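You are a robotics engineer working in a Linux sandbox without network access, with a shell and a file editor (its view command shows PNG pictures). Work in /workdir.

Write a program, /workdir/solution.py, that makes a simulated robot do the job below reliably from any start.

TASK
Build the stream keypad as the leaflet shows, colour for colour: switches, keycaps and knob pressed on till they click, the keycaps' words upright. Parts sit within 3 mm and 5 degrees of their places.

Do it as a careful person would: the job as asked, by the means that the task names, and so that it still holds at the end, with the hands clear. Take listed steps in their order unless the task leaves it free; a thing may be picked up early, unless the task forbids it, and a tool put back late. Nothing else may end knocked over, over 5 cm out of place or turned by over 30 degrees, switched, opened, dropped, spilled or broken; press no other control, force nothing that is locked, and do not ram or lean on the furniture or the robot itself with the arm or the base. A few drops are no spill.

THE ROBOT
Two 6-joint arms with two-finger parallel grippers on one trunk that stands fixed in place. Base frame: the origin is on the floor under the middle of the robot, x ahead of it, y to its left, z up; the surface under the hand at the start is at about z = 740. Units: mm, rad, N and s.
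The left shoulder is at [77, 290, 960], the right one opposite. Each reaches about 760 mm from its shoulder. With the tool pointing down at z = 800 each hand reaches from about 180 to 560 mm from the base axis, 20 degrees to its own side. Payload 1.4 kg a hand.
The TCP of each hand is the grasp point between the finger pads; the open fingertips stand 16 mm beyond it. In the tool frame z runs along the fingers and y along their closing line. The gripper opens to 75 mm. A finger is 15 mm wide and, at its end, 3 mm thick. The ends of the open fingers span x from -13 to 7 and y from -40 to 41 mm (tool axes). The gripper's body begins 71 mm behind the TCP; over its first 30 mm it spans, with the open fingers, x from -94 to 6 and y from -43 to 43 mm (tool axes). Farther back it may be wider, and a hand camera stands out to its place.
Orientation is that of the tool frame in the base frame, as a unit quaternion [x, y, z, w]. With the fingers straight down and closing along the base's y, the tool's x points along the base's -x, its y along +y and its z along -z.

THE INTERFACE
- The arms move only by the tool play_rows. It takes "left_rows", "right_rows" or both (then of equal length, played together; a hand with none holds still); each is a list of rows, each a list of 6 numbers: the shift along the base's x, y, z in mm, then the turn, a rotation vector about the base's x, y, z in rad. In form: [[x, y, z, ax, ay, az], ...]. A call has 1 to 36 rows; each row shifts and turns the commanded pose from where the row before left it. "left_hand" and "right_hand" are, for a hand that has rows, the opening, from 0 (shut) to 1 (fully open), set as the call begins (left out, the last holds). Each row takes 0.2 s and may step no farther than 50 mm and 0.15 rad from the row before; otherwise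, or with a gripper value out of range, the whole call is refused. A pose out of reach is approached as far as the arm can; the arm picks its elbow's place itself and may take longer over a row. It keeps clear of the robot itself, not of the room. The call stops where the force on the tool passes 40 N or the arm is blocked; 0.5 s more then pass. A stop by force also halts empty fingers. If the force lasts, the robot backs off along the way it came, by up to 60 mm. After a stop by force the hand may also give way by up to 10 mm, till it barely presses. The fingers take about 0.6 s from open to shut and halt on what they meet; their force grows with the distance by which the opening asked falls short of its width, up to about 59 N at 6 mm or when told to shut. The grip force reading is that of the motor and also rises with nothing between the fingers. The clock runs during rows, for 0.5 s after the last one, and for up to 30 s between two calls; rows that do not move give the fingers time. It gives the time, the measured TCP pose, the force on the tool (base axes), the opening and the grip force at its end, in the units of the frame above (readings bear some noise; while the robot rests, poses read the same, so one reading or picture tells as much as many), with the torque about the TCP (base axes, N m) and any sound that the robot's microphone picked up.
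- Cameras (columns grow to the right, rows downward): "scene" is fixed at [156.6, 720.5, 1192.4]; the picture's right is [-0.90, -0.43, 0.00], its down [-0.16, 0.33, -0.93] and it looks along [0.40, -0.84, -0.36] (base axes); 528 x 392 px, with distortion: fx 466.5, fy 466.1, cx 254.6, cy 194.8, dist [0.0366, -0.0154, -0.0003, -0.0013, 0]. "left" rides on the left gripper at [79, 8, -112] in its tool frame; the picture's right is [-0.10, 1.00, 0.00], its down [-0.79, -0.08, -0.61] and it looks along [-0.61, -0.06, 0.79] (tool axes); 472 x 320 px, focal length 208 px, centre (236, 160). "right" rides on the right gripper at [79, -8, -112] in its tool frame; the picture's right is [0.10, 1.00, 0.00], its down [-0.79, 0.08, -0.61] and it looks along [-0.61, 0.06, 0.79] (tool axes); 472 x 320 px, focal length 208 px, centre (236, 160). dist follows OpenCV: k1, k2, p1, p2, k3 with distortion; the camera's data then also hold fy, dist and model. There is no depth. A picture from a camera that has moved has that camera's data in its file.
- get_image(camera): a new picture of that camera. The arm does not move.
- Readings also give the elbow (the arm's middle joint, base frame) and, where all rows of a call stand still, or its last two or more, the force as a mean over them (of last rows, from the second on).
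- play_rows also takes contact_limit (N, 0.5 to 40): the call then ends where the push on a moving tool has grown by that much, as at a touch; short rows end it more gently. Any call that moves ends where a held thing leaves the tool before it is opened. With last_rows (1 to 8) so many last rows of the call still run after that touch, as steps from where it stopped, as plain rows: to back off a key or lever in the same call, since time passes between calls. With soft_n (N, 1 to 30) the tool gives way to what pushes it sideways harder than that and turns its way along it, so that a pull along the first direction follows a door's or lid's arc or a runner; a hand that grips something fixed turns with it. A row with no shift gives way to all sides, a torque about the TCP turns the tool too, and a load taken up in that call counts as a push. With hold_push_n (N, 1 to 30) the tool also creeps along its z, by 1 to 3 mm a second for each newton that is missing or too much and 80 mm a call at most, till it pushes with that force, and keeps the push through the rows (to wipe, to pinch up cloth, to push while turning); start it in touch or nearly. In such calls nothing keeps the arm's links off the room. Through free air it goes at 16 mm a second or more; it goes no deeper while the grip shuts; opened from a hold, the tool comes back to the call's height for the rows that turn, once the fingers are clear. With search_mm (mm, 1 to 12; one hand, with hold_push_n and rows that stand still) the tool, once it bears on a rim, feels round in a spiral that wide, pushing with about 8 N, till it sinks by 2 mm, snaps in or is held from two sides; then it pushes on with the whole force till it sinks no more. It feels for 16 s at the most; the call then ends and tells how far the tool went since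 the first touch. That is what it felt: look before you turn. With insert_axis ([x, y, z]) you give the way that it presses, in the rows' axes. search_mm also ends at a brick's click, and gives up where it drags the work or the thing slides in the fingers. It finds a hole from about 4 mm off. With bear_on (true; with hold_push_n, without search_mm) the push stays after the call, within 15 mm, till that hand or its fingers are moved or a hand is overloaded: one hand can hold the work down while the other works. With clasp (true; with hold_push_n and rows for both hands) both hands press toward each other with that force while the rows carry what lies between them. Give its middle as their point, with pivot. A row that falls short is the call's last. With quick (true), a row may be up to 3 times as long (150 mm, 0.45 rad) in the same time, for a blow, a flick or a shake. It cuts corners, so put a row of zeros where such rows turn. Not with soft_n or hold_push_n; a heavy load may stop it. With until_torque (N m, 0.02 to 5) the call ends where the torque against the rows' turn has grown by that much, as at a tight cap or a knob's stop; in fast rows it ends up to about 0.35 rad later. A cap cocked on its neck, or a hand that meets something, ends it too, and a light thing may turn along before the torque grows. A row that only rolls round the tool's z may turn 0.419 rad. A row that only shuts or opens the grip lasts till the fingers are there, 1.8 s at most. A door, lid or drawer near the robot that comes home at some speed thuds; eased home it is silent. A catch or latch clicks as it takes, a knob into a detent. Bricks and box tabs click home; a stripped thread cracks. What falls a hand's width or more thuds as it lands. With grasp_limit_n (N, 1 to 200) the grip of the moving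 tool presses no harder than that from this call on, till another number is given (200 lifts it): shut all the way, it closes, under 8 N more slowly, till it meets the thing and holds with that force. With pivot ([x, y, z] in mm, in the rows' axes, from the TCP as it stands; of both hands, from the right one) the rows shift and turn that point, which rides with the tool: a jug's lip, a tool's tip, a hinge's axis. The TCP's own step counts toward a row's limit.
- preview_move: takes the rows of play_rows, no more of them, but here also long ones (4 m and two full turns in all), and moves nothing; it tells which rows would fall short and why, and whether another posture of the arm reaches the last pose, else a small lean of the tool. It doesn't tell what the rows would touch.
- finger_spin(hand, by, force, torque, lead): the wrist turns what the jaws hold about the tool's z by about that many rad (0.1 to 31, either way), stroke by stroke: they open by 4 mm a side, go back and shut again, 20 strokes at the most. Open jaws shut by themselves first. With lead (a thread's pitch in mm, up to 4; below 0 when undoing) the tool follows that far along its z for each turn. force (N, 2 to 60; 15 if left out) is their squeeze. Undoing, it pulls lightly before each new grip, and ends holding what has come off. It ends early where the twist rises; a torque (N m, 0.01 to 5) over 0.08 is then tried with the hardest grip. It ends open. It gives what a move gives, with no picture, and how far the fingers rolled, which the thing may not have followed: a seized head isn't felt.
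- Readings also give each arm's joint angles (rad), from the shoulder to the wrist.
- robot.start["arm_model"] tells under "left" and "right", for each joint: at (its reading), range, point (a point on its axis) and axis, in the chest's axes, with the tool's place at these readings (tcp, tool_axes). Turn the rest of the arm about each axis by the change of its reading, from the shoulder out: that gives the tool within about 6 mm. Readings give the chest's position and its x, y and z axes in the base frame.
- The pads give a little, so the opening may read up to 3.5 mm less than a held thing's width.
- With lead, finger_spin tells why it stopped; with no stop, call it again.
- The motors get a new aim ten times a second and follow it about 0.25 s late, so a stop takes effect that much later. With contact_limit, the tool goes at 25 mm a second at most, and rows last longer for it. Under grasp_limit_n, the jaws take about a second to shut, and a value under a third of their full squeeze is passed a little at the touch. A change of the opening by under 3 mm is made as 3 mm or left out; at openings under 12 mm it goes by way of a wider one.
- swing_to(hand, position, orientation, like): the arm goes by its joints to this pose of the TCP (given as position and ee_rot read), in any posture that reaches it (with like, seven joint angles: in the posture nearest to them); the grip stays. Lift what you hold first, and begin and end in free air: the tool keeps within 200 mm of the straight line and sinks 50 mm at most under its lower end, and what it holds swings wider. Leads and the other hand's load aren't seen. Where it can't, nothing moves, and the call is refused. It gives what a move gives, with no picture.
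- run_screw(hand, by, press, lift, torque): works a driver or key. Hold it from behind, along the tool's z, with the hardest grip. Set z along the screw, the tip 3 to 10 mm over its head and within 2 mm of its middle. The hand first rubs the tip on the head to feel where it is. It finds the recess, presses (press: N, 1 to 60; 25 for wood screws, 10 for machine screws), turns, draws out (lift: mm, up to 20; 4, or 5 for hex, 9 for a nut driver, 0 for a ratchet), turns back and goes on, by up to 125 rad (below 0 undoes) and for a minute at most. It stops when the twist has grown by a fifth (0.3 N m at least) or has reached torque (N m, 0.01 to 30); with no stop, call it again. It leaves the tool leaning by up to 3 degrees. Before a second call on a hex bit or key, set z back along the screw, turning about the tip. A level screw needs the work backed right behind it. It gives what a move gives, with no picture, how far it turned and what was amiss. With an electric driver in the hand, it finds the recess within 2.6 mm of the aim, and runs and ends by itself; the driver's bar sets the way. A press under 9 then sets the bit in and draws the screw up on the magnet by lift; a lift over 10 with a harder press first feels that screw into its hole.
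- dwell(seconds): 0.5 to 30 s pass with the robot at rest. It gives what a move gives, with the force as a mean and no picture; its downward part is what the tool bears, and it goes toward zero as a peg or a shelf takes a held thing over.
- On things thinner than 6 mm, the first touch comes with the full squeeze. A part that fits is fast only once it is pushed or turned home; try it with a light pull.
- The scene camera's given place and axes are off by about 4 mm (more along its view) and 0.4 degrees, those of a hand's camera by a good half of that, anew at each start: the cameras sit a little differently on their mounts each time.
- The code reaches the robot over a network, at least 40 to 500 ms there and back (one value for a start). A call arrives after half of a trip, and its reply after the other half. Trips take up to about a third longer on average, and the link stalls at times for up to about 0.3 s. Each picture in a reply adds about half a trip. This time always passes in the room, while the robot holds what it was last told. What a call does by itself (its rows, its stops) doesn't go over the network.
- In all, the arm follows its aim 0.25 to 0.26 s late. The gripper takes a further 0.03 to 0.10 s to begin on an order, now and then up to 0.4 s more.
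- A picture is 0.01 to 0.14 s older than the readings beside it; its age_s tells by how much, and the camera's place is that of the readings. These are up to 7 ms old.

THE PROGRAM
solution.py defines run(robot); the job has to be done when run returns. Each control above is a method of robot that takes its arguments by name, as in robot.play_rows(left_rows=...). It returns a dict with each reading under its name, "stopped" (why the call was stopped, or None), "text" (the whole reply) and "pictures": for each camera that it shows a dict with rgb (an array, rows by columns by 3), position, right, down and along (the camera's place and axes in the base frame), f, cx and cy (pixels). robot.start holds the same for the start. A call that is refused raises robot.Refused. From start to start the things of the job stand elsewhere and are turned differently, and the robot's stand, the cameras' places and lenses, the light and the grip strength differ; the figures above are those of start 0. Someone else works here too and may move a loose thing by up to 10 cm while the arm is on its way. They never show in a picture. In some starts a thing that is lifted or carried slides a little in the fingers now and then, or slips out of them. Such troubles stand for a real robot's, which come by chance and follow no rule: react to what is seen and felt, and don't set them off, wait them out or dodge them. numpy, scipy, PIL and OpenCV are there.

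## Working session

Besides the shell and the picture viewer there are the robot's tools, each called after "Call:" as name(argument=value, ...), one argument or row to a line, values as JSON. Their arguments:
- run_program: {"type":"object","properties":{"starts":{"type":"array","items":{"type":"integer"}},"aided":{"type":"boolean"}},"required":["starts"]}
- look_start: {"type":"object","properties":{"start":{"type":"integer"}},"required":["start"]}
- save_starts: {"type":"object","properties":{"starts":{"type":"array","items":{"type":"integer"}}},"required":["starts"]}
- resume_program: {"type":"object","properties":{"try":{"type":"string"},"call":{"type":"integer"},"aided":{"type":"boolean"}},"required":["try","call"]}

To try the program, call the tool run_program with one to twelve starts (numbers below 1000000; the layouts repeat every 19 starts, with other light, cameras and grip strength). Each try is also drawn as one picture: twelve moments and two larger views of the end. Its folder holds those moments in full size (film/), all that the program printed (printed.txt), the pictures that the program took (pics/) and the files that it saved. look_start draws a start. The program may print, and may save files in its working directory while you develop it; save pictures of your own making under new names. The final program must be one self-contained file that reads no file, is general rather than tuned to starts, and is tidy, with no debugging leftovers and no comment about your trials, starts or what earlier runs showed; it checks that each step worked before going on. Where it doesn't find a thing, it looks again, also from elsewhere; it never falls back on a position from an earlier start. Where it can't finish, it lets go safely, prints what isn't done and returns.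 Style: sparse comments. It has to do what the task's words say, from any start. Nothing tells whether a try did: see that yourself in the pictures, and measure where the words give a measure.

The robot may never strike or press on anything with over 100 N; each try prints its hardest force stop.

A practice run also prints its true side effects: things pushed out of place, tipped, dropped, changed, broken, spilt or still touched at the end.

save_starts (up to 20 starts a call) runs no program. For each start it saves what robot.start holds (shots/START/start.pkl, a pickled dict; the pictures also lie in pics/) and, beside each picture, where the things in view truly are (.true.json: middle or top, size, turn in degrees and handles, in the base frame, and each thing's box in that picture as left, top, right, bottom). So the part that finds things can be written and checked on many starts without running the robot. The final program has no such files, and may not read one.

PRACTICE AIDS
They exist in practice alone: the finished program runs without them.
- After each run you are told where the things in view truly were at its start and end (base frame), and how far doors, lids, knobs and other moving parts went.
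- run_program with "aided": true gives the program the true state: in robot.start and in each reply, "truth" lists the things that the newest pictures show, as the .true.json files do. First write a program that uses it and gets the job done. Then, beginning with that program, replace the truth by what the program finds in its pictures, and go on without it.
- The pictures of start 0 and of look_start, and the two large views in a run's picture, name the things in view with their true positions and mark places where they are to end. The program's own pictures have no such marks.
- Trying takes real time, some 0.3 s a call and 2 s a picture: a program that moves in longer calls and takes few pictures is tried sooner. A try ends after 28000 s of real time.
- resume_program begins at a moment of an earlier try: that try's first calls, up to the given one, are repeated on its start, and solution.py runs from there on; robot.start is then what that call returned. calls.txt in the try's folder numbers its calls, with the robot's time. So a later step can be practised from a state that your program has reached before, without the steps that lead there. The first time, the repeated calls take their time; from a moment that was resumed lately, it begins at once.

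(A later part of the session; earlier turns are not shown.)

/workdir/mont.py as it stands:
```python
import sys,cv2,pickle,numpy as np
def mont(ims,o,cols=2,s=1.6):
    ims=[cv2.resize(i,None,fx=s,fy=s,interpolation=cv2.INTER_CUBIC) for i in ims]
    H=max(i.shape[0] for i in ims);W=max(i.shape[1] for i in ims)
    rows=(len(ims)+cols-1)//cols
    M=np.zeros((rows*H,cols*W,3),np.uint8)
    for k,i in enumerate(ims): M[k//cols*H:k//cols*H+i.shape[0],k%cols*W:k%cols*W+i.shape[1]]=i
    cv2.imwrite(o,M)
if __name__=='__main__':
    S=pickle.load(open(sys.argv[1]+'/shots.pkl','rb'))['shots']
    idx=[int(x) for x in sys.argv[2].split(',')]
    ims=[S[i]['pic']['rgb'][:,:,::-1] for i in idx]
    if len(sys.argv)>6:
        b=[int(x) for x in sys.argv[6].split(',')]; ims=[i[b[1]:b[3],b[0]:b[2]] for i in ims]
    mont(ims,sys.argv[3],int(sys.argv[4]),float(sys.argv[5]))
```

View /workdir/runs/070_start109/film.png

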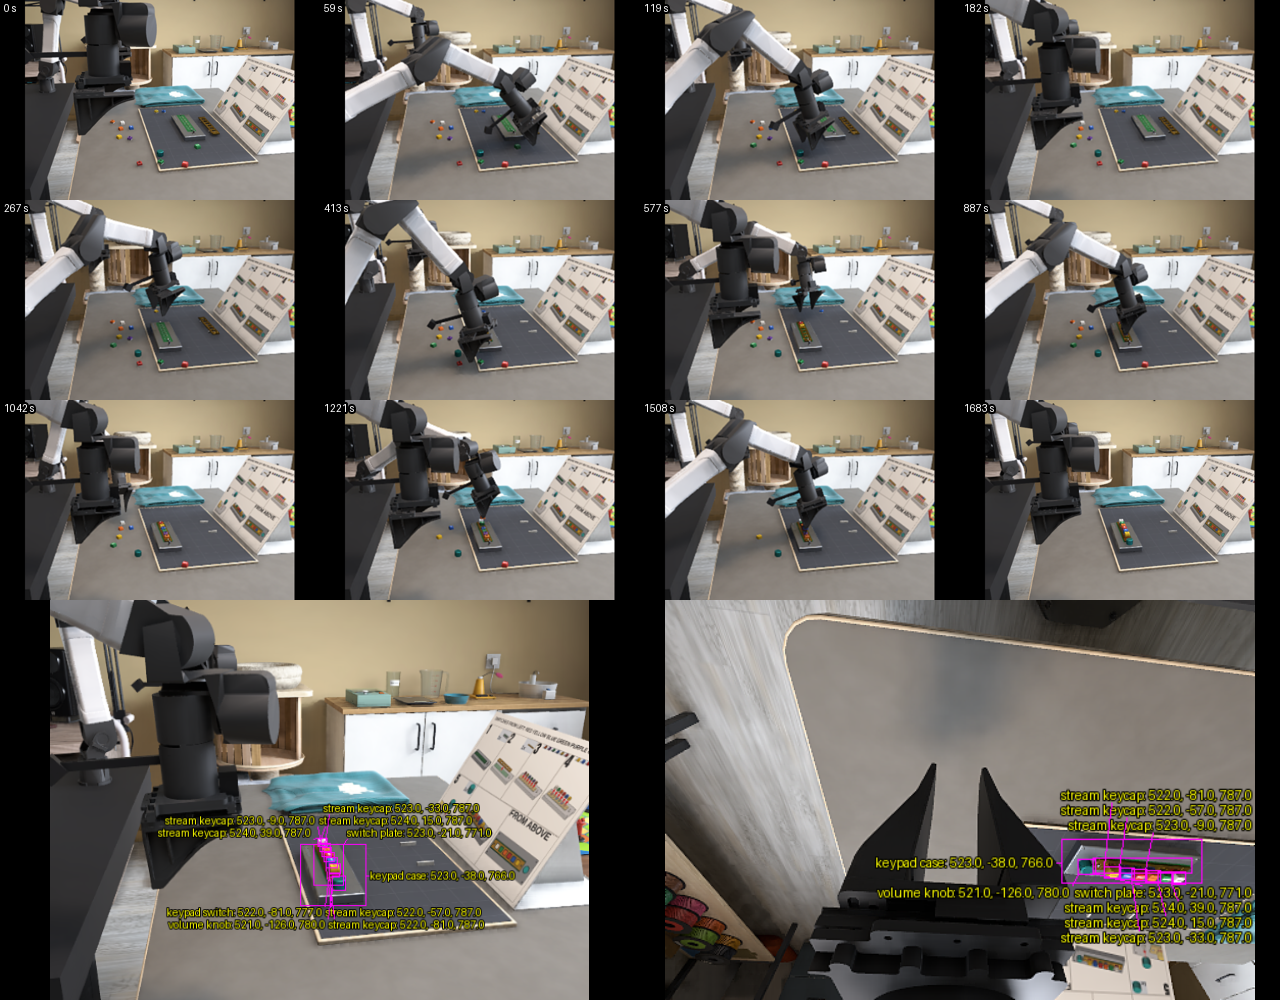

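```bash
cd /workdir; python - <<'E'
import cv2,glob,numpy as np
from mont import mont
ims=[]
for s in range(107,119):
    fs=sorted(glob.glob(f'runs/070_start{s}/pics/*.png'),key=lambda f:int(f.split('/')[-1].split('_')[0]))
    im=cv2.imread(fs[-1])[70:215,20:290]; im=np.clip((im/255.)**0.8*270,0,255).astype(np.uint8)
    im=cv2.resize(im,None,fx=1.9,fy=1.9,interpolation=cv2.INTER_CUBIC); cv2.putText(im,str(s),(3,16),0,0.6,(255,255,0),2); ims.append(im)
mont(ims,'/tmp/end12.png',3,1)
# true end poses as reported: case (x,y,yaw), plate, caps in leaflet order, knob
D={107:((524,-36,-94),(525,-19),[(529,41,-95),(528,17,-94),(526,-7,-95),(524,-31,-95),(523,-55,-94),(521,-79,-95)],(518,-124)),
108:((432,97,-92),(433,114),[(435,173,-92),(434,149,-92),(433,126,-91),(433,102,-92),(432,78,-91),(431,54,-91)],(429,9)),
109:((523,-38,-91),(523,-21),[(524,39,-95),(524,15,-92),(523,-9,-93),(523,-33,-91),(522,-57,-91),(522,-81,-91)],(521,-126)),
110:((473,40,-91),(473,57),[(475,117,-91),(474,93,-91),(473,69,-91),(473,45,-92),(472,21,-91),(472,-3,-93)],(470,-48)),
111:((433,-6,-90),(433,11),[(433,71,-90),(433,47,-90),(433,23,-90),(433,-1,-91),(433,-25,-90),(433,-49,-90)],(433,-94)),
112:((474,-32,-87),(474,-15),[(470,45,-86),(471,21,-88),(473,-3,-87),(474,-27,-87),(476,-51,-88),(477,-75,-87)],(480,-120)),
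113:((428,44,-92),(429,61),[(430,121,-91),(430,97,-91),(429,73,-91),(428,49,-89),(428,25,-91),(427,1,-91)],(426,-44)),
114:((523,49,-89),(522,66),[(522,126,-90),(522,102,-90),(522,78,-90),(523,54,-90),(523,30,-89),(523,6,-88)],(524,-39)),
115:((521,44,-92),(522,61),[(523,121,-91),(523,97,-91),(522,73,-92),(521,49,-91),(521,25,-91),(520,1,-91)],(519,-44)),
116:((523,8,-92),(524,25),[(525,85,-92),(525,61,-92),(524,37,-92),(523,13,-92),(522,-11,-92),(522,-35,-92)],(520,-80)),
117:((478,-7,-91),(479,10),[(480,70,-91),(480,46,-91),(479,22,-91),(479,-2,-92),(478,-26,-91),(477,-50,-92)],(476,-95)),
118:((430,-4,-89),(430,13),[(429,73,-90),(430,49,-90),(430,25,-90),(430,1,-88),(430,-23,-90),(431,-47,-89)],(431,-92))}
for s,(c,pl,caps,k) in D.items():
    a=np.radians(c[2]); d=np.array([np.cos(a),np.sin(a)]); e=lambda p,u: np.linalg.norm(np.array(p[:2])-c[:2]-d*u)
    print(s,'max offset %.1f mm'%max([e(pl,-17.5),e(k,88)]+[e(p,-17.5+24*(i-2.5)) for i,p in enumerate(caps)]),'max cap turn',max(abs(p[2]-c[2]) for p in caps))
E
grep -nE "dbg|truth|open\(|pickle|start [0-9]|TODO" solution.py | head; head -30 solution.py; tail -8 solution.py; grep -c "#" solution.py; cmp solution.py runs/070_start118/solution.py && echo "same as tried"
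```

```text
107 max offset 0.6 mm max cap turn 1
108 max offset 1.5 mm max cap turn 1
109 max offset 0.8 mm max cap turn 4
110 max offset 1.5 mm max cap turn 2
111 max offset 0.5 mm max cap turn 1
112 max offset 1.4 mm max cap turn 1
113 max offset 1.1 mm max cap turn 3
114 max offset 0.9 mm max cap turn 1
115 max offset 1.1 mm max cap turn 1
116 max offset 0.8 mm max cap turn 0
117 max offset 1.2 mm max cap turn 1
118 max offset 1.1 mm max cap turn 1
"""Builds the stream keypad: the switch plate, six switches, six keycaps and the knob.

The hand cameras keep correcting the arms' errors against the edges of the work board and the case.
Lengths are in mm and angles in rad, in the base frame."""
from contextlib import suppress
from functools import lru_cache
from itertools import product

import numpy as np
import cv2
from scipy.ndimage import gaussian_filter1d, maximum_filter1d
from scipy.optimize import least_squares
from scipy.spatial.transform import Rotation

UP = np.array([0, 0, 1.0])
DEG = np.pi / 180


def rot(v):
    return cv2.Rodrigues(np.asarray(v, float))[0]


def rotvec(R):
    axis = np.array([R[2, 1] - R[1, 2], R[0, 2] - R[2, 0], R[1, 0] - R[0, 1]]) / 2
    sine, cosine = np.linalg.norm(axis), (np.trace(R) - 1) / 2
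    return axis * np.arctan2(sine, cosine) / (sine + 1e-12) if cosine > -0.9 else Rotation.from_matrix(R).as_rotvec()


def wrap(angle):
    return (angle + np.pi) % (2 * np.pi) - np.pi
        bench.nudged()
        return bench.clicked() or sum(part.pushes) == 3


def run(robot):
    job = Job(robot)
    job.build()
    job.leave()
2
same as tried
```

View /tmp/end12.png

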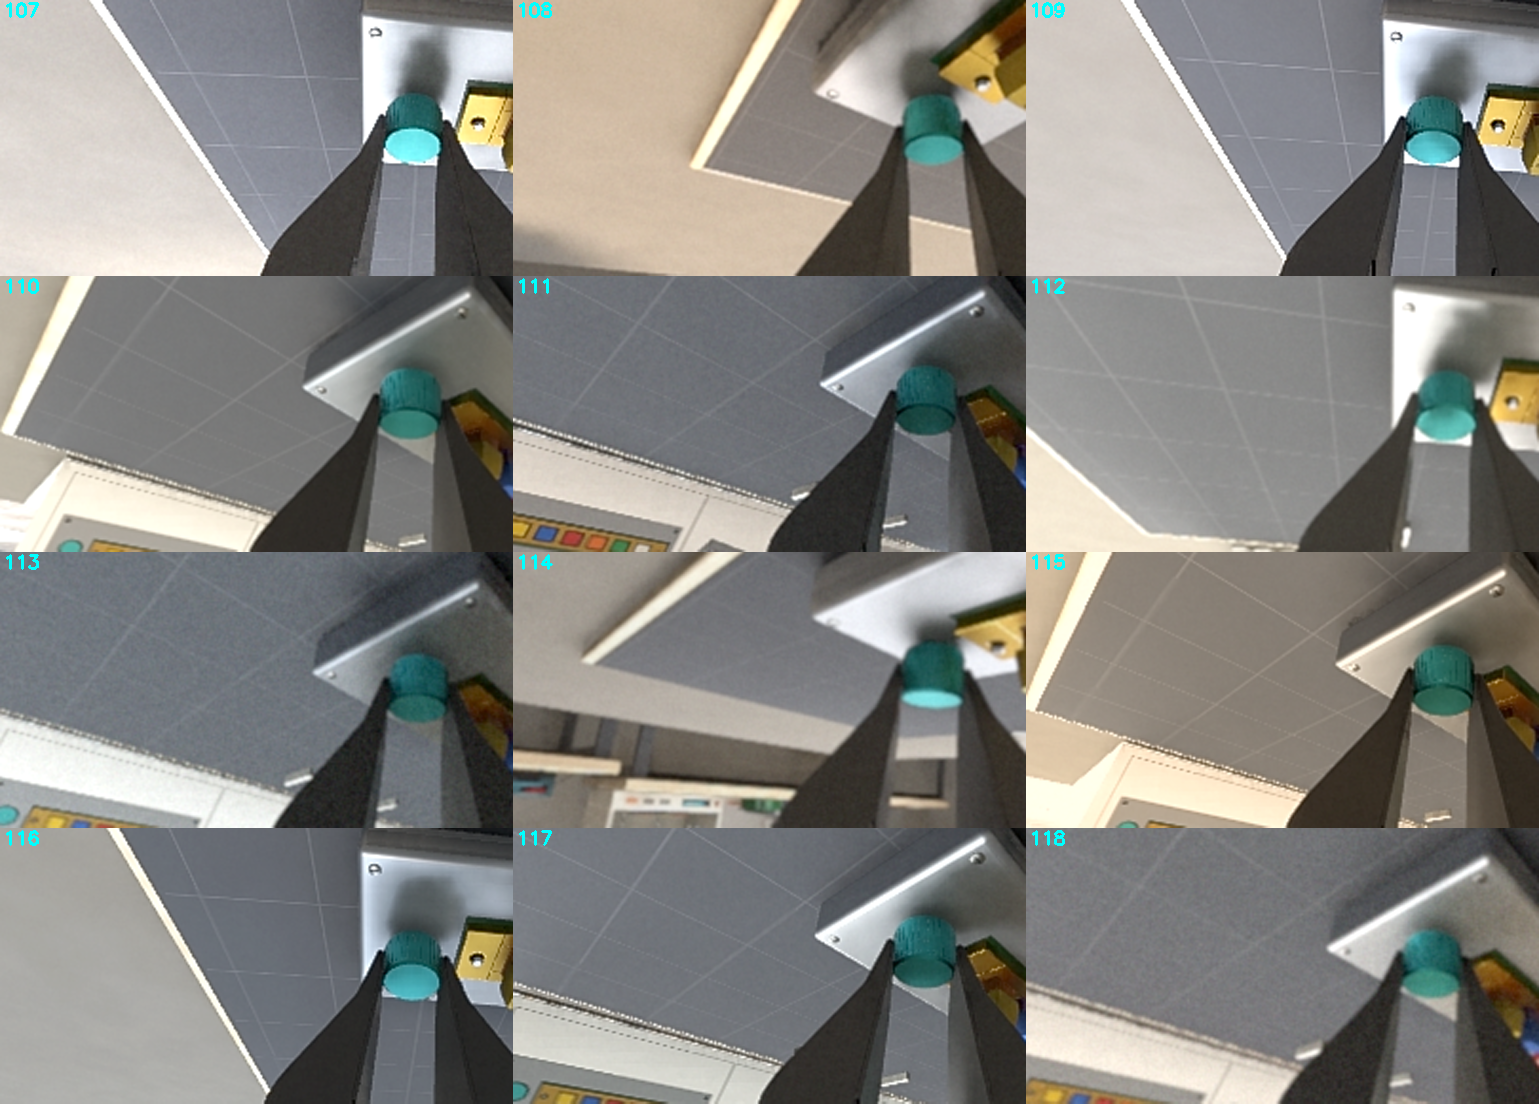

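```bash
cd /workdir; python - <<'E'
import cv2,glob,numpy as np
from mont import mont
ims=[]
for s in range(107,119):
    im=cv2.imread(sorted(glob.glob(f'runs/070_start{s}/film/*.png'))[-1])
    hsv=cv2.cvtColor(im,cv2.COLOR_BGR2HSV); m=((hsv[...,1]>150)&(hsv[...,2]>110)&((hsv[...,0]<30)|(hsv[...,0]>105))).astype(np.float32)
    m[:190]=0; m[:,:200]=0; m[:,440:]=0; m[380:]=0
    y,x=np.unravel_index(cv2.GaussianBlur(m,(0,0),12).argmax(),m.shape)
    c=cv2.resize(cv2.copyMakeBorder(im,50,50,50,50,0)[y:y+100,x+10:x+90],None,fx=3.2,fy=3.2,interpolation=cv2.INTER_CUBIC); cv2.putText(c,str(s),(3,16),0,0.6,(255,255,0),2); ims.append(c)
mont(ims,'/tmp/end12b.png',6,1)
E
```

```text
(no output)
```

View /tmp/end12b.png

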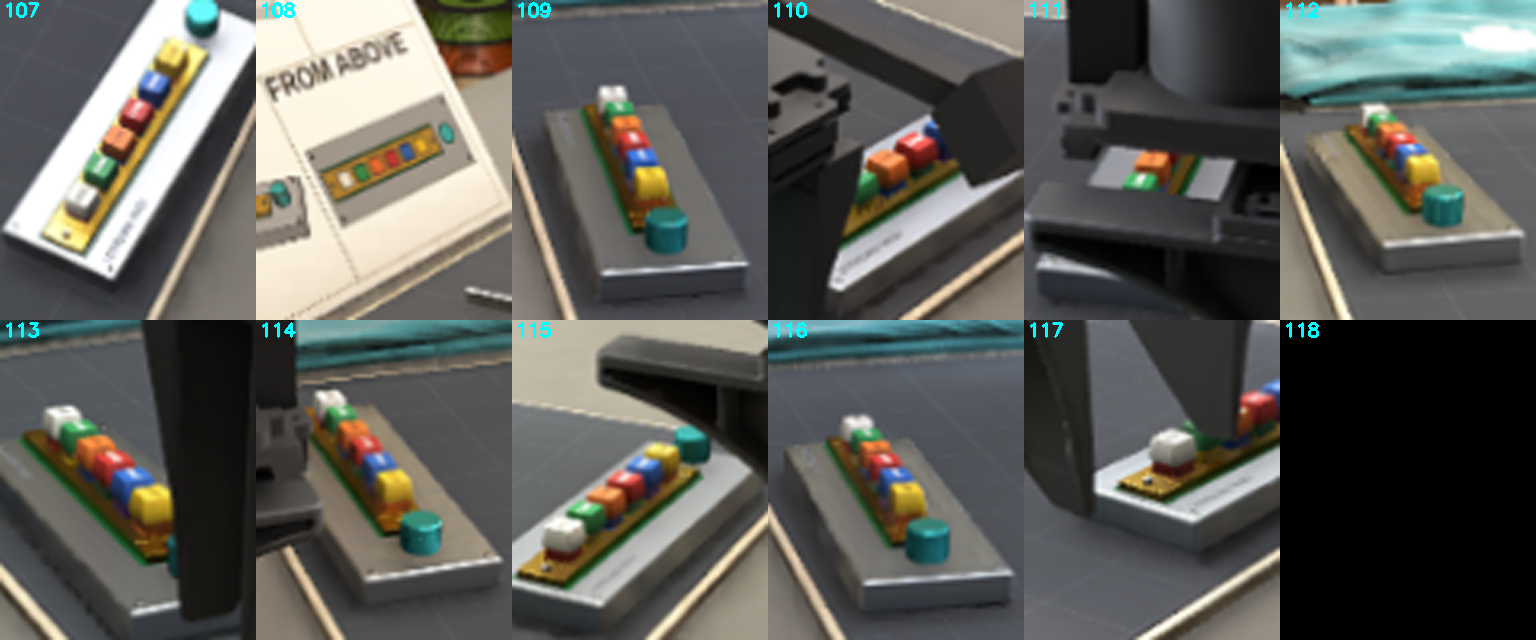

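Call:
run_program(
  starts=[119,120,121,122,123,124,125],
)

```text
start 119: the program ran to its end; ended at 1484 s after 693 calls; force stops 0; side effects: none; picture: runs/071_start119/film.png
truly, at the start (base frame, mm): keypad case middle [583.0, -19.0, 766.0], turned -89.0 degrees; switch plate middle [673.0, -17.0, 759.0], turned -89.0 degrees; keypad switch middle [469.0, -224.0, 757.0], turned -1.0 degrees; stream keycap middle [496.0, 71.0, 754.0], turned 156.0 degrees; keypad switch middle [344.0, -20.0, 748.0], turned 152.0 degrees; stream keycap middle [338.0, -128.0, 745.0], turned -86.0 degrees; keypad switch middle [496.0, -48.0, 757.0], turned -82.0 degrees; stream keycap middle [334.0, -72.0, 745.0], turned 38.0 degrees; keypad switch middle [425.0, -228.0, 757.0], turned 49.0 degrees; stream keycap middle [376.0, -154.0, 745.0], turned 25.0 degrees; keypad switch middle [343.0, 60.0, 748.0], turned -71.0 degrees; stream keycap middle [383.0, 48.0, 745.0], turned 53.0 degrees; keypad switch middle [305.0, 119.0, 748.0], turned 45.0 degrees; stream keycap middle [526.0, 192.0, 754.0], turned -7.0 degrees; volume knob middle [360.0, -222.0, 748.0], turned 77.0 degrees; keypad work board middle [578.0, -19.0, 748.0], turned -89.0 degrees
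truly, at the end (base frame, mm): keypad case middle [486.0, -22.0, 766.0], turned -88.0 degrees; switch plate middle [485.0, -5.0, 771.0], turned -88.0 degrees; keypad switch middle [483.0, 55.0, 777.0], turned 2.0 degrees; stream keycap middle [483.0, 55.0, 787.0], turned -89.0 degrees; keypad switch middle [484.0, 31.0, 777.0], turned -178.0 degrees; stream keycap middle [484.0, 31.0, 787.0], turned -88.0 degrees; keypad switch middle [485.0, 7.0, 777.0], turned -88.0 degrees; stream keycap middle [485.0, 7.0, 787.0], turned -88.0 degrees; keypad switch middle [486.0, -17.0, 777.0], turned 2.0 degrees; stream keycap middle [486.0, -17.0, 787.0], turned -88.0 degrees; keypad switch middle [487.0, -40.0, 777.0], turned -89.0 degrees; stream keycap middle [487.0, -40.0, 787.0], turned -89.0 degrees; keypad switch middle [488.0, -64.0, 777.0], turned 4.0 degrees; stream keycap middle [488.0, -64.0, 787.0], turned -89.0 degrees; volume knob middle [489.0, -109.0, 780.0], turned 36.0 degrees; teal t-shirt middle [602.0, 420.0, 751.0], its own corners (two of the hem, then the upper outer ends) [[445.0, 374.0, 749.0], [445.0, 466.0, 750.0], [547.0, 520.0, 750.0], [547.0, 319.0, 750.0]], the middle of its top edge [419.0, 420.0, 742.0], 28% lying open
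The keypad is built.

start 120: the program ran to its end; ended at 1944 s after 785 calls; force stops 0; side effects: none; picture: runs/071_start120/film.png
truly, at the start (base frame, mm): keypad case middle [627.0, -70.0, 766.0], turned -90.0 degrees; switch plate middle [717.0, -70.0, 759.0], turned -90.0 degrees; keypad switch middle [492.0, -316.0, 757.0], turned -30.0 degrees; stream keycap middle [540.0, 164.0, 754.0], turned -49.0 degrees; keypad switch middle [517.0, 111.0, 757.0], turned -19.0 degrees; stream keycap middle [601.0, -280.0, 754.0], turned -57.0 degrees; keypad switch middle [507.0, 19.0, 757.0], turned -126.0 degrees; stream keycap middle [480.0, 163.0, 754.0], turned -2.0 degrees; keypad switch middle [467.0, -257.0, 757.0], turned 156.0 degrees; stream keycap middle [369.0, -217.0, 745.0], turned -97.0 degrees; keypad switch middle [449.0, 90.0, 748.0], turned -9.0 degrees; stream keycap middle [400.0, -76.0, 745.0], turned -2.0 degrees; keypad switch middle [429.0, 49.0, 748.0], turned -131.0 degrees; stream keycap middle [406.0, -26.0, 745.0], turned 17.0 degrees; volume knob middle [543.0, -297.0, 757.0], turned -95.0 degrees; keypad work board middle [622.0, -70.0, 748.0], turned -90.0 degrees
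truly, at the end (base frame, mm): keypad case middle [522.0, -5.0, 766.0], turned -87.0 degrees; switch plate middle [521.0, 12.0, 771.0], turned -87.0 degrees; keypad switch middle [518.0, 72.0, 777.0], turned -87.0 degrees; stream keycap middle [518.0, 72.0, 787.0], turned -87.0 degrees; keypad switch middle [519.0, 48.0, 777.0], turned 3.0 degrees; stream keycap middle [519.0, 48.0, 787.0], turned -88.0 degrees; keypad switch middle [521.0, 24.0, 777.0], turned -88.0 degrees; stream keycap middle [521.0, 24.0, 787.0], turned -87.0 degrees; keypad switch middle [522.0, 0.0, 777.0], turned 93.0 degrees; stream keycap middle [522.0, 0.0, 787.0], turned -88.0 degrees; keypad switch middle [523.0, -24.0, 777.0], turned 3.0 degrees; stream keycap middle [523.0, -24.0, 787.0], turned -85.0 degrees; keypad switch middle [525.0, -48.0, 777.0], turned -177.0 degrees; stream keycap middle [525.0, -48.0, 787.0], turned -87.0 degrees; volume knob middle [528.0, -92.0, 780.0], turned -80.0 degrees; teal t-shirt middle [652.0, 370.0, 751.0], its own corners (two of the hem, then the upper outer ends) [[495.0, 324.0, 749.0], [495.0, 416.0, 750.0], [597.0, 470.0, 750.0], [597.0, 269.0, 750.0]], the middle of its top edge [469.0, 370.0, 742.0], 28% lying open
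The keypad is built.

start 121: the program ran to its end; ended at 1865 s after 857 calls; force stops 0; side effects: none; picture: runs/071_start121/film.png
truly, at the start (base frame, mm): keypad case middle [633.0, 43.0, 766.0], turned -89.0 degrees; switch plate middle [723.0, 44.0, 759.0], turned -89.0 degrees; keypad switch middle [507.0, -49.0, 757.0], turned 115.0 degrees; stream keycap middle [548.0, 262.0, 754.0], turned -68.0 degrees; keypad switch middle [416.0, 188.0, 748.0], turned -89.0 degrees; stream keycap middle [609.0, -165.0, 754.0], turned 139.0 degrees; keypad switch middle [546.0, 15.0, 757.0], turned -82.0 degrees; stream keycap middle [389.0, -20.0, 745.0], turned 64.0 degrees; keypad switch middle [550.0, -268.0, 747.0], turned -108.0 degrees; stream keycap middle [525.0, -213.0, 754.0], turned 26.0 degrees; keypad switch middle [415.0, 151.0, 748.0], turned -120.0 degrees; stream keycap middle [435.0, 0.0, 745.0], turned 142.0 degrees; keypad switch middle [449.0, 184.0, 747.0], turned -159.0 degrees; stream keycap middle [585.0, 249.0, 754.0], turned 116.0 degrees; volume knob middle [425.0, -71.0, 748.0], turned -70.0 degrees; keypad work board middle [628.0, 43.0, 748.0], turned -89.0 degrees
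truly, at the end (base frame, mm): keypad case middle [527.0, -25.0, 766.0], turned -89.0 degrees; switch plate middle [527.0, -8.0, 771.0], turned -89.0 degrees; keypad switch middle [526.0, 52.0, 777.0], turned -179.0 degrees; stream keycap middle [526.0, 52.0, 787.0], turned -89.0 degrees; keypad switch middle [526.0, 28.0, 777.0], turned -89.0 degrees; stream keycap middle [526.0, 28.0, 787.0], turned -91.0 degrees; keypad switch middle [527.0, 4.0, 777.0], turned -89.0 degrees; stream keycap middle [527.0, 4.0, 787.0], turned -89.0 degrees; keypad switch middle [527.0, -20.0, 777.0], turned 90.0 degrees; stream keycap middle [527.0, -20.0, 787.0], turned -89.0 degrees; keypad switch middle [528.0, -44.0, 777.0], turned -179.0 degrees; stream keycap middle [528.0, -44.0, 787.0], turned -90.0 degrees; keypad switch middle [528.0, -68.0, 777.0], turned -89.0 degrees; stream keycap middle [528.0, -68.0, 787.0], turned -89.0 degrees; volume knob middle [529.0, -113.0, 780.0], turned -97.0 degrees; teal t-shirt middle [652.0, 470.0, 751.0], its own corners (two of the hem, then the upper outer ends) [[495.0, 424.0, 749.0], [495.0, 516.0, 750.0], [597.0, 570.0, 750.0], [597.0, 369.0, 750.0]], the middle of its top edge [469.0, 470.0, 742.0], 28% lying open
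The keypad is built.

start 122: the program ran to its end; ended at 1449 s after 680 calls; force stops 0; side effects: none; picture: runs/071_start122/film.png
truly, at the start (base frame, mm): keypad case middle [577.0, 80.0, 766.0], turned -90.0 degrees; switch plate middle [667.0, 80.0, 759.0], turned -90.0 degrees; keypad switch middle [366.0, -28.0, 748.0], turned -5.0 degrees; stream keycap middle [379.0, 314.0, 745.0], turned -25.0 degrees; keypad switch middle [311.0, 145.0, 748.0], turned 63.0 degrees; stream keycap middle [456.0, -143.0, 754.0], turned -47.0 degrees; keypad switch middle [444.0, 314.0, 757.0], turned -24.0 degrees; stream keycap middle [424.0, 275.0, 754.0], turned -94.0 degrees; keypad switch middle [370.0, 8.0, 748.0], turned 91.0 degrees; stream keycap middle [473.0, -100.0, 754.0], turned 128.0 degrees; keypad switch middle [386.0, 172.0, 748.0], turned 103.0 degrees; stream keycap middle [380.0, 224.0, 745.0], turned 108.0 degrees; keypad switch middle [494.0, 297.0, 757.0], turned 91.0 degrees; stream keycap middle [381.0, 61.0, 745.0], turned -93.0 degrees; volume knob middle [517.0, -143.0, 757.0], turned 134.0 degrees; keypad work board middle [572.0, 80.0, 748.0], turned -90.0 degrees
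truly, at the end (base frame, mm): keypad case middle [473.0, 44.0, 766.0], turned -90.0 degrees; switch plate middle [473.0, 61.0, 771.0], turned -90.0 degrees; keypad switch middle [473.0, 121.0, 777.0], turned 0.0 degrees; stream keycap middle [473.0, 121.0, 787.0], turned -89.0 degrees; keypad switch middle [473.0, 97.0, 777.0], turned 90.0 degrees; stream keycap middle [473.0, 97.0, 787.0], turned -90.0 degrees; keypad switch middle [473.0, 73.0, 777.0], turned 0.0 degrees; stream keycap middle [473.0, 73.0, 787.0], turned -92.0 degrees; keypad switch middle [473.0, 49.0, 777.0], turned 91.0 degrees; stream keycap middle [473.0, 49.0, 787.0], turned -90.0 degrees; keypad switch middle [473.0, 25.0, 777.0], turned 90.0 degrees; stream keycap middle [473.0, 25.0, 787.0], turned -90.0 degrees; keypad switch middle [473.0, 1.0, 777.0], turned 91.0 degrees; stream keycap middle [473.0, 1.0, 787.0], turned -90.0 degrees; volume knob middle [473.0, -44.0, 780.0], turned 168.0 degrees; teal t-shirt middle [602.0, 520.0, 751.0], its own corners (two of the hem, then the upper outer ends) [[445.0, 474.0, 749.0], [445.0, 566.0, 750.0], [547.0, 620.0, 750.0], [547.0, 419.0, 750.0]], the middle of its top edge [419.0, 520.0, 742.0], 28% lying open
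The keypad is built.

start 123: the program ran to its end; ended at 1633 s after 688 calls; force stops 0; side effects: none; picture: runs/071_start123/film.png
truly, at the start (base frame, mm): keypad case middle [527.0, -20.0, 766.0], turned -90.0 degrees; switch plate middle [617.0, -20.0, 759.0], turned -90.0 degrees; keypad switch middle [298.0, -121.0, 748.0], turned -124.0 degrees; stream keycap middle [254.0, 47.0, 745.0], turned 107.0 degrees; keypad switch middle [380.0, 75.0, 757.0], turned 12.0 degrees; stream keycap middle [482.0, -247.0, 754.0], turned -8.0 degrees; keypad switch middle [439.0, -48.0, 757.0], turned -83.0 degrees; stream keycap middle [325.0, 174.0, 745.0], turned -173.0 degrees; keypad switch middle [289.0, -193.0, 748.0], turned 47.0 degrees; stream keycap middle [524.0, -280.0, 754.0], turned -4.0 degrees; keypad switch middle [397.0, 210.0, 757.0], turned -32.0 degrees; stream keycap middle [295.0, -9.0, 745.0], turned -11.0 degrees; keypad switch middle [318.0, 91.0, 748.0], turned -27.0 degrees; stream keycap middle [422.0, 161.0, 754.0], turned 127.0 degrees; volume knob middle [515.0, -188.0, 757.0], turned -19.0 degrees; keypad work board middle [522.0, -20.0, 748.0], turned -90.0 degrees
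truly, at the end (base frame, mm): keypad case middle [431.0, -2.0, 766.0], turned -88.0 degrees; switch plate middle [430.0, 15.0, 771.0], turned -89.0 degrees; keypad switch middle [429.0, 75.0, 777.0], turned 1.0 degrees; stream keycap middle [429.0, 75.0, 787.0], turned -88.0 degrees; stream keycap middle [429.0, 51.0, 787.0], turned -89.0 degrees; stream keycap middle [430.0, 27.0, 787.0], turned -90.0 degrees; stream keycap middle [431.0, 3.0, 787.0], turned -89.0 degrees; stream keycap middle [431.0, -21.0, 787.0], turned -89.0 degrees; keypad switch middle [432.0, -45.0, 777.0], turned -89.0 degrees; stream keycap middle [432.0, -45.0, 787.0], turned -89.0 degrees; volume knob middle [433.0, -90.0, 780.0], turned -3.0 degrees; teal t-shirt middle [552.0, 420.0, 751.0], its own corners (two of the hem, then the upper outer ends) [[395.0, 374.0, 749.0], [395.0, 466.0, 750.0], [497.0, 520.0, 750.0], [497.0, 319.0, 750.0]], the middle of its top edge [369.0, 420.0, 742.0], 28% lying open
The keypad is built.

start 124: the program ran to its end; ended at 1406 s after 649 calls; force stops 0; side effects: none; picture: runs/071_start124/film.png
truly, at the start (base frame, mm): keypad case middle [527.0, 130.0, 766.0], turned -90.0 degrees; switch plate middle [617.0, 130.0, 759.0], turned -90.0 degrees; keypad switch middle [372.0, -46.0, 757.0], turned -3.0 degrees; stream keycap middle [348.0, 318.0, 745.0], turned -26.0 degrees; keypad switch middle [443.0, 341.0, 757.0], turned -33.0 degrees; stream keycap middle [279.0, 21.0, 745.0], turned -119.0 degrees; keypad switch middle [400.0, 356.0, 757.0], turned -42.0 degrees; stream keycap middle [391.0, 130.0, 754.0], turned 92.0 degrees; keypad switch middle [504.0, -98.0, 757.0], turned 84.0 degrees; stream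 keycap middle [447.0, -150.0, 752.0], turned 146.0 degrees; keypad switch middle [296.0, 122.0, 748.0], turned 132.0 degrees; stream keycap middle [332.0, 205.0, 745.0], turned 83.0 degrees; keypad switch middle [298.0, 177.0, 748.0], turned 94.0 degrees; stream keycap middle [222.0, 164.0, 745.0], turned 104.0 degrees; volume knob middle [456.0, -86.0, 757.0], turned -63.0 degrees; keypad work board middle [522.0, 130.0, 748.0], turned -90.0 degrees
truly, at the end (base frame, mm): keypad case middle [426.0, 93.0, 766.0], turned -91.0 degrees; switch plate middle [427.0, 110.0, 771.0], turned -91.0 degrees; stream keycap middle [427.0, 170.0, 787.0], turned -90.0 degrees; stream keycap middle [427.0, 146.0, 787.0], turned -90.0 degrees; stream keycap middle [427.0, 122.0, 787.0], turned -90.0 degrees; keypad switch middle [426.0, 98.0, 777.0], turned 89.0 degrees; stream keycap middle [426.0, 98.0, 787.0], turned -91.0 degrees; keypad switch middle [426.0, 74.0, 777.0], turned 180.0 degrees; stream keycap middle [426.0, 74.0, 787.0], turned -91.0 degrees; keypad switch middle [426.0, 50.0, 777.0], turned 180.0 degrees; stream keycap middle [426.0, 50.0, 787.0], turned -91.0 degrees; volume knob middle [425.0, 5.0, 780.0], turned -43.0 degrees; teal t-shirt middle [552.0, 570.0, 751.0], its own corners (two of the hem, then the upper outer ends) [[395.0, 524.0, 749.0], [395.0, 616.0, 750.0], [497.0, 670.0, 750.0], [497.0, 469.0, 750.0]], the middle of its top edge [369.0, 570.0, 742.0], 28% lying open; keypad work board middle [522.0, 130.0, 748.0], turned -90.0 degrees
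The keypad is built.

start 125: the program ran to its end; ended at 1937 s after 770 calls; force stops 0; side effects: none; picture: runs/071_start125/film.png
truly, at the start (base frame, mm): keypad case middle [637.0, -21.0, 766.0], turned 89.0 degrees; switch plate middle [717.0, 30.0, 759.0], turned -90.0 degrees; keypad switch middle [515.0, -174.0, 757.0], turned -145.0 degrees; stream keycap middle [450.0, 42.0, 749.0], turned 10.0 degrees; keypad switch middle [539.0, 167.0, 757.0], turned -104.0 degrees; stream keycap middle [364.0, -74.0, 745.0], turned -43.0 degrees; keypad switch middle [360.0, 108.0, 748.0], turned 27.0 degrees; stream keycap middle [421.0, -22.0, 745.0], turned 20.0 degrees; keypad switch middle [626.0, -218.0, 757.0], turned 29.0 degrees; stream keycap middle [412.0, -142.0, 745.0], turned 33.0 degrees; keypad switch middle [405.0, 139.0, 748.0], turned 180.0 degrees; stream keycap middle [342.0, 155.0, 745.0], turned -141.0 degrees; keypad switch middle [562.0, 243.0, 757.0], turned -99.0 degrees; stream keycap middle [494.0, 237.0, 754.0], turned -170.0 degrees; volume knob middle [504.0, -218.0, 757.0], turned -58.0 degrees; keypad work board middle [622.0, 30.0, 748.0], turned -90.0 degrees
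truly, at the end (base frame, mm): keypad case middle [524.0, -47.0, 766.0], turned 90.0 degrees; switch plate middle [524.0, -64.0, 771.0], turned -91.0 degrees; keypad switch middle [523.0, -125.0, 777.0], turned 179.0 degrees; stream keycap middle [523.0, -125.0, 787.0], turned 90.0 degrees; keypad switch middle [523.0, -100.0, 777.0], turned 180.0 degrees; stream keycap middle [523.0, -100.0, 787.0], turned 90.0 degrees; keypad switch middle [524.0, -76.0, 777.0], turned 0.0 degrees; stream keycap middle [524.0, -76.0, 787.0], turned 89.0 degrees; keypad switch middle [524.0, -52.0, 777.0], turned -1.0 degrees; stream keycap middle [524.0, -52.0, 787.0], turned 88.0 degrees; keypad switch middle [524.0, -28.0, 777.0], turned 90.0 degrees; stream keycap middle [524.0, -28.0, 787.0], turned 89.0 degrees; keypad switch middle [524.0, -4.0, 777.0], turned -91.0 degrees; stream keycap middle [524.0, -4.0, 787.0], turned 89.0 degrees; volume knob middle [524.0, 41.0, 780.0], turned -41.0 degrees; teal t-shirt middle [652.0, 470.0, 751.0], its own corners (two of the hem, then the upper outer ends) [[495.0, 424.0, 749.0], [495.0, 516.0, 750.0], [597.0, 570.0, 750.0], [597.0, 369.0, 750.0]], the middle of its top edge [469.0, 470.0, 742.0], 28% lying open
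The keypad is built.
```

```bash
cd /workdir; cmp solution.py runs/071_start125/solution.py && cmp solution.py runs/070_start107/solution.py && echo "solution.py is the tried file"; python - <<'E'
import cv2,glob,numpy as np
from mont import mont
D={119:((486,-22,-88),(485,-5),[(483,55,-89),(484,31,-88),(485,7,-88),(486,-17,-88),(487,-40,-89),(488,-64,-89)],(489,-109)),
120:((522,-5,-87),(521,12),[(518,72,-87),(519,48,-88),(521,24,-87),(522,0,-88),(523,-24,-85),(525,-48,-87)],(528,-92)),
121:((527,-25,-89),(527,-8),[(526,52,-89),(526,28,-91),(527,4,-89),(527,-20,-89),(528,-44,-90),(528,-68,-89)],(529,-113)),
122:((473,44,-90),(473,61),[(473,121,-89),(473,97,-90),(473,73,-92),(473,49,-90),(473,25,-90),(473,1,-90)],(473,-44)),
123:((431,-2,-88),(430,15),[(429,75,-88),(429,51,-89),(430,27,-90),(431,3,-89),(431,-21,-89),(432,-45,-89)],(433,-90)),
124:((426,93,-91),(427,110),[(427,170,-90),(427,146,-90),(427,122,-90),(426,98,-91),(426,74,-91),(426,50,-91)],(425,5)),
125:((524,-47,90),(524,-64),[(523,-125,90),(523,-100,90),(524,-76,89),(524,-52,88),(524,-28,89),(524,-4,89)],(524,41))}
for s,(c,pl,caps,k) in D.items():
    a=np.radians(c[2]); d=np.array([np.cos(a),np.sin(a)]); e=lambda p,u: np.linalg.norm(np.array(p[:2])-c[:2]-d*u)
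    print(s,'max offset %.1f mm'%max([e(pl,-17.5),e(k,88)]+[e(p,-17.5+24*(i-2.5)) for i,p in enumerate(caps)]),'max cap turn',max(abs(p[2]-c[2]) for p in caps))
ims=[]
for s in (107,109,111,114,115,116,118,123,124):
    best=(0,None)
    for f in glob.glob(f'runs/07[01]_start{s}/pics/*.png'):
        if 'scene' in f: continue
        im=cv2.imread(f)[:200]; h,sa,v=cv2.split(cv2.cvtColor(im,cv2.COLOR_BGR2HSV)); ok=(sa>95)&(v>35)
        brass=cv2.morphologyEx((ok&(h>14)&(h<30)).astype(np.uint8),cv2.MORPH_CLOSE,np.ones((9,9)))
        n,lab,st,_=cv2.connectedComponentsWithStats(brass)
        if n<2: continue
        k=1+st[1:,4].argmax()
        if st[k,4]<900: continue
        near=cv2.dilate((lab==k).astype(np.uint8),np.ones((15,15)))>0
        sc=min((ok&near&m).sum() for m in ((h>126)&(h<146),(h<4)|(h>175),(h>103)&(h<118)))
        if sc>best[0]: best=(sc,f,np.argwhere(lab==k).mean(0).astype(int))
    _,f,(y,x)=best; im=cv2.copyMakeBorder(cv2.imread(f),80,80,150,150,0)[y+10:y+160,x:x+300]
    im=cv2.resize(np.clip((im/255.)**0.75*275,0,255).astype(np.uint8),None,fx=1.7,fy=1.7,interpolation=cv2.INTER_CUBIC); cv2.putText(im,f'{s} '+f.split('/')[-1][:-4],(3,16),0,0.6,(255,255,0),2); ims.append(im)
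mont(ims,'/tmp/sw.png',3,1)
E
```

```text
solution.py is the tried file
119 max offset 0.9 mm max cap turn 1
120 max offset 1.6 mm max cap turn 2
121 max offset 0.8 mm max cap turn 2
122 max offset 0.5 mm max cap turn 2
123 max offset 1.1 mm max cap turn 2
124 max offset 0.9 mm max cap turn 1
125 max offset 1.1 mm max cap turn 2
```

View /tmp/sw.png

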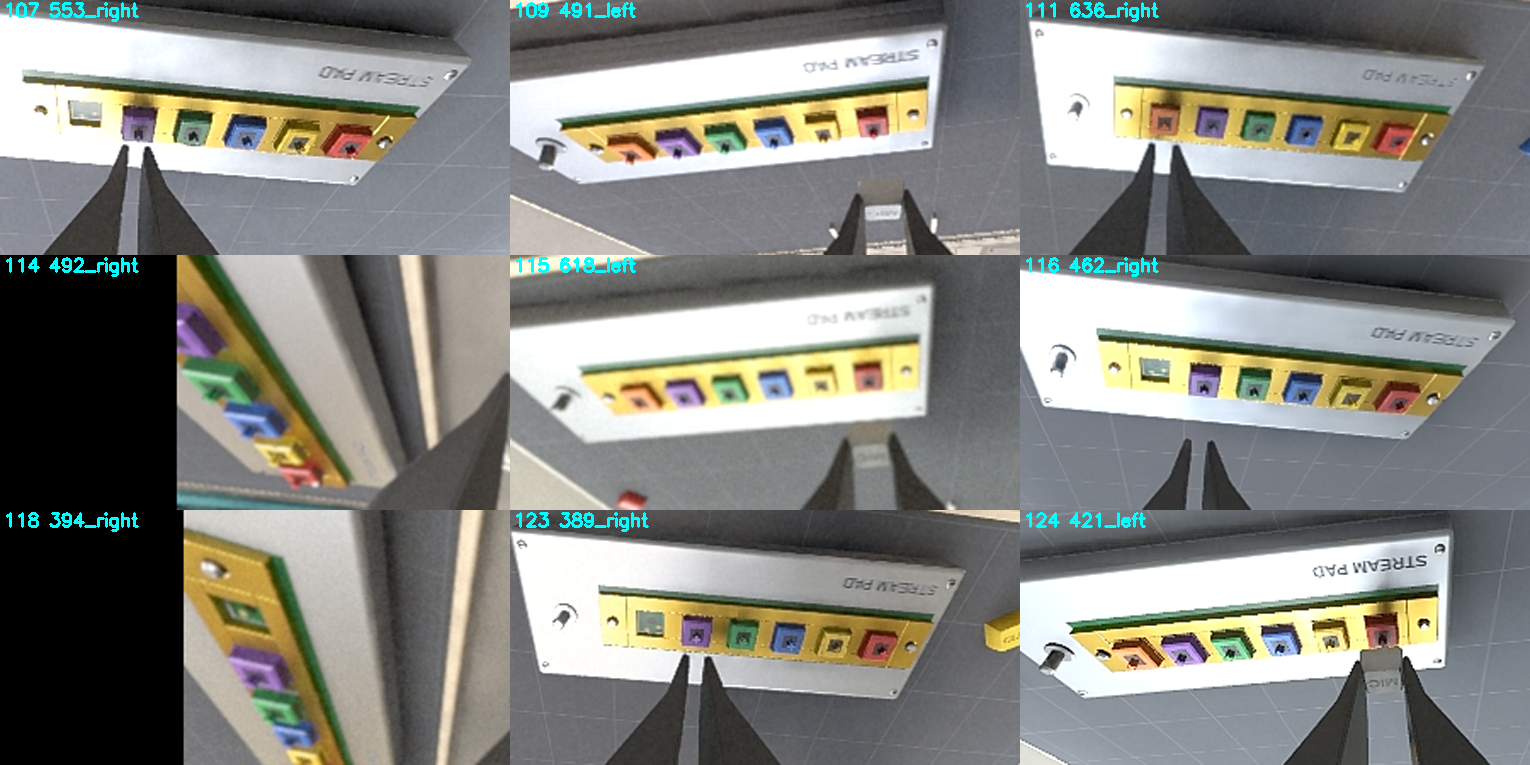

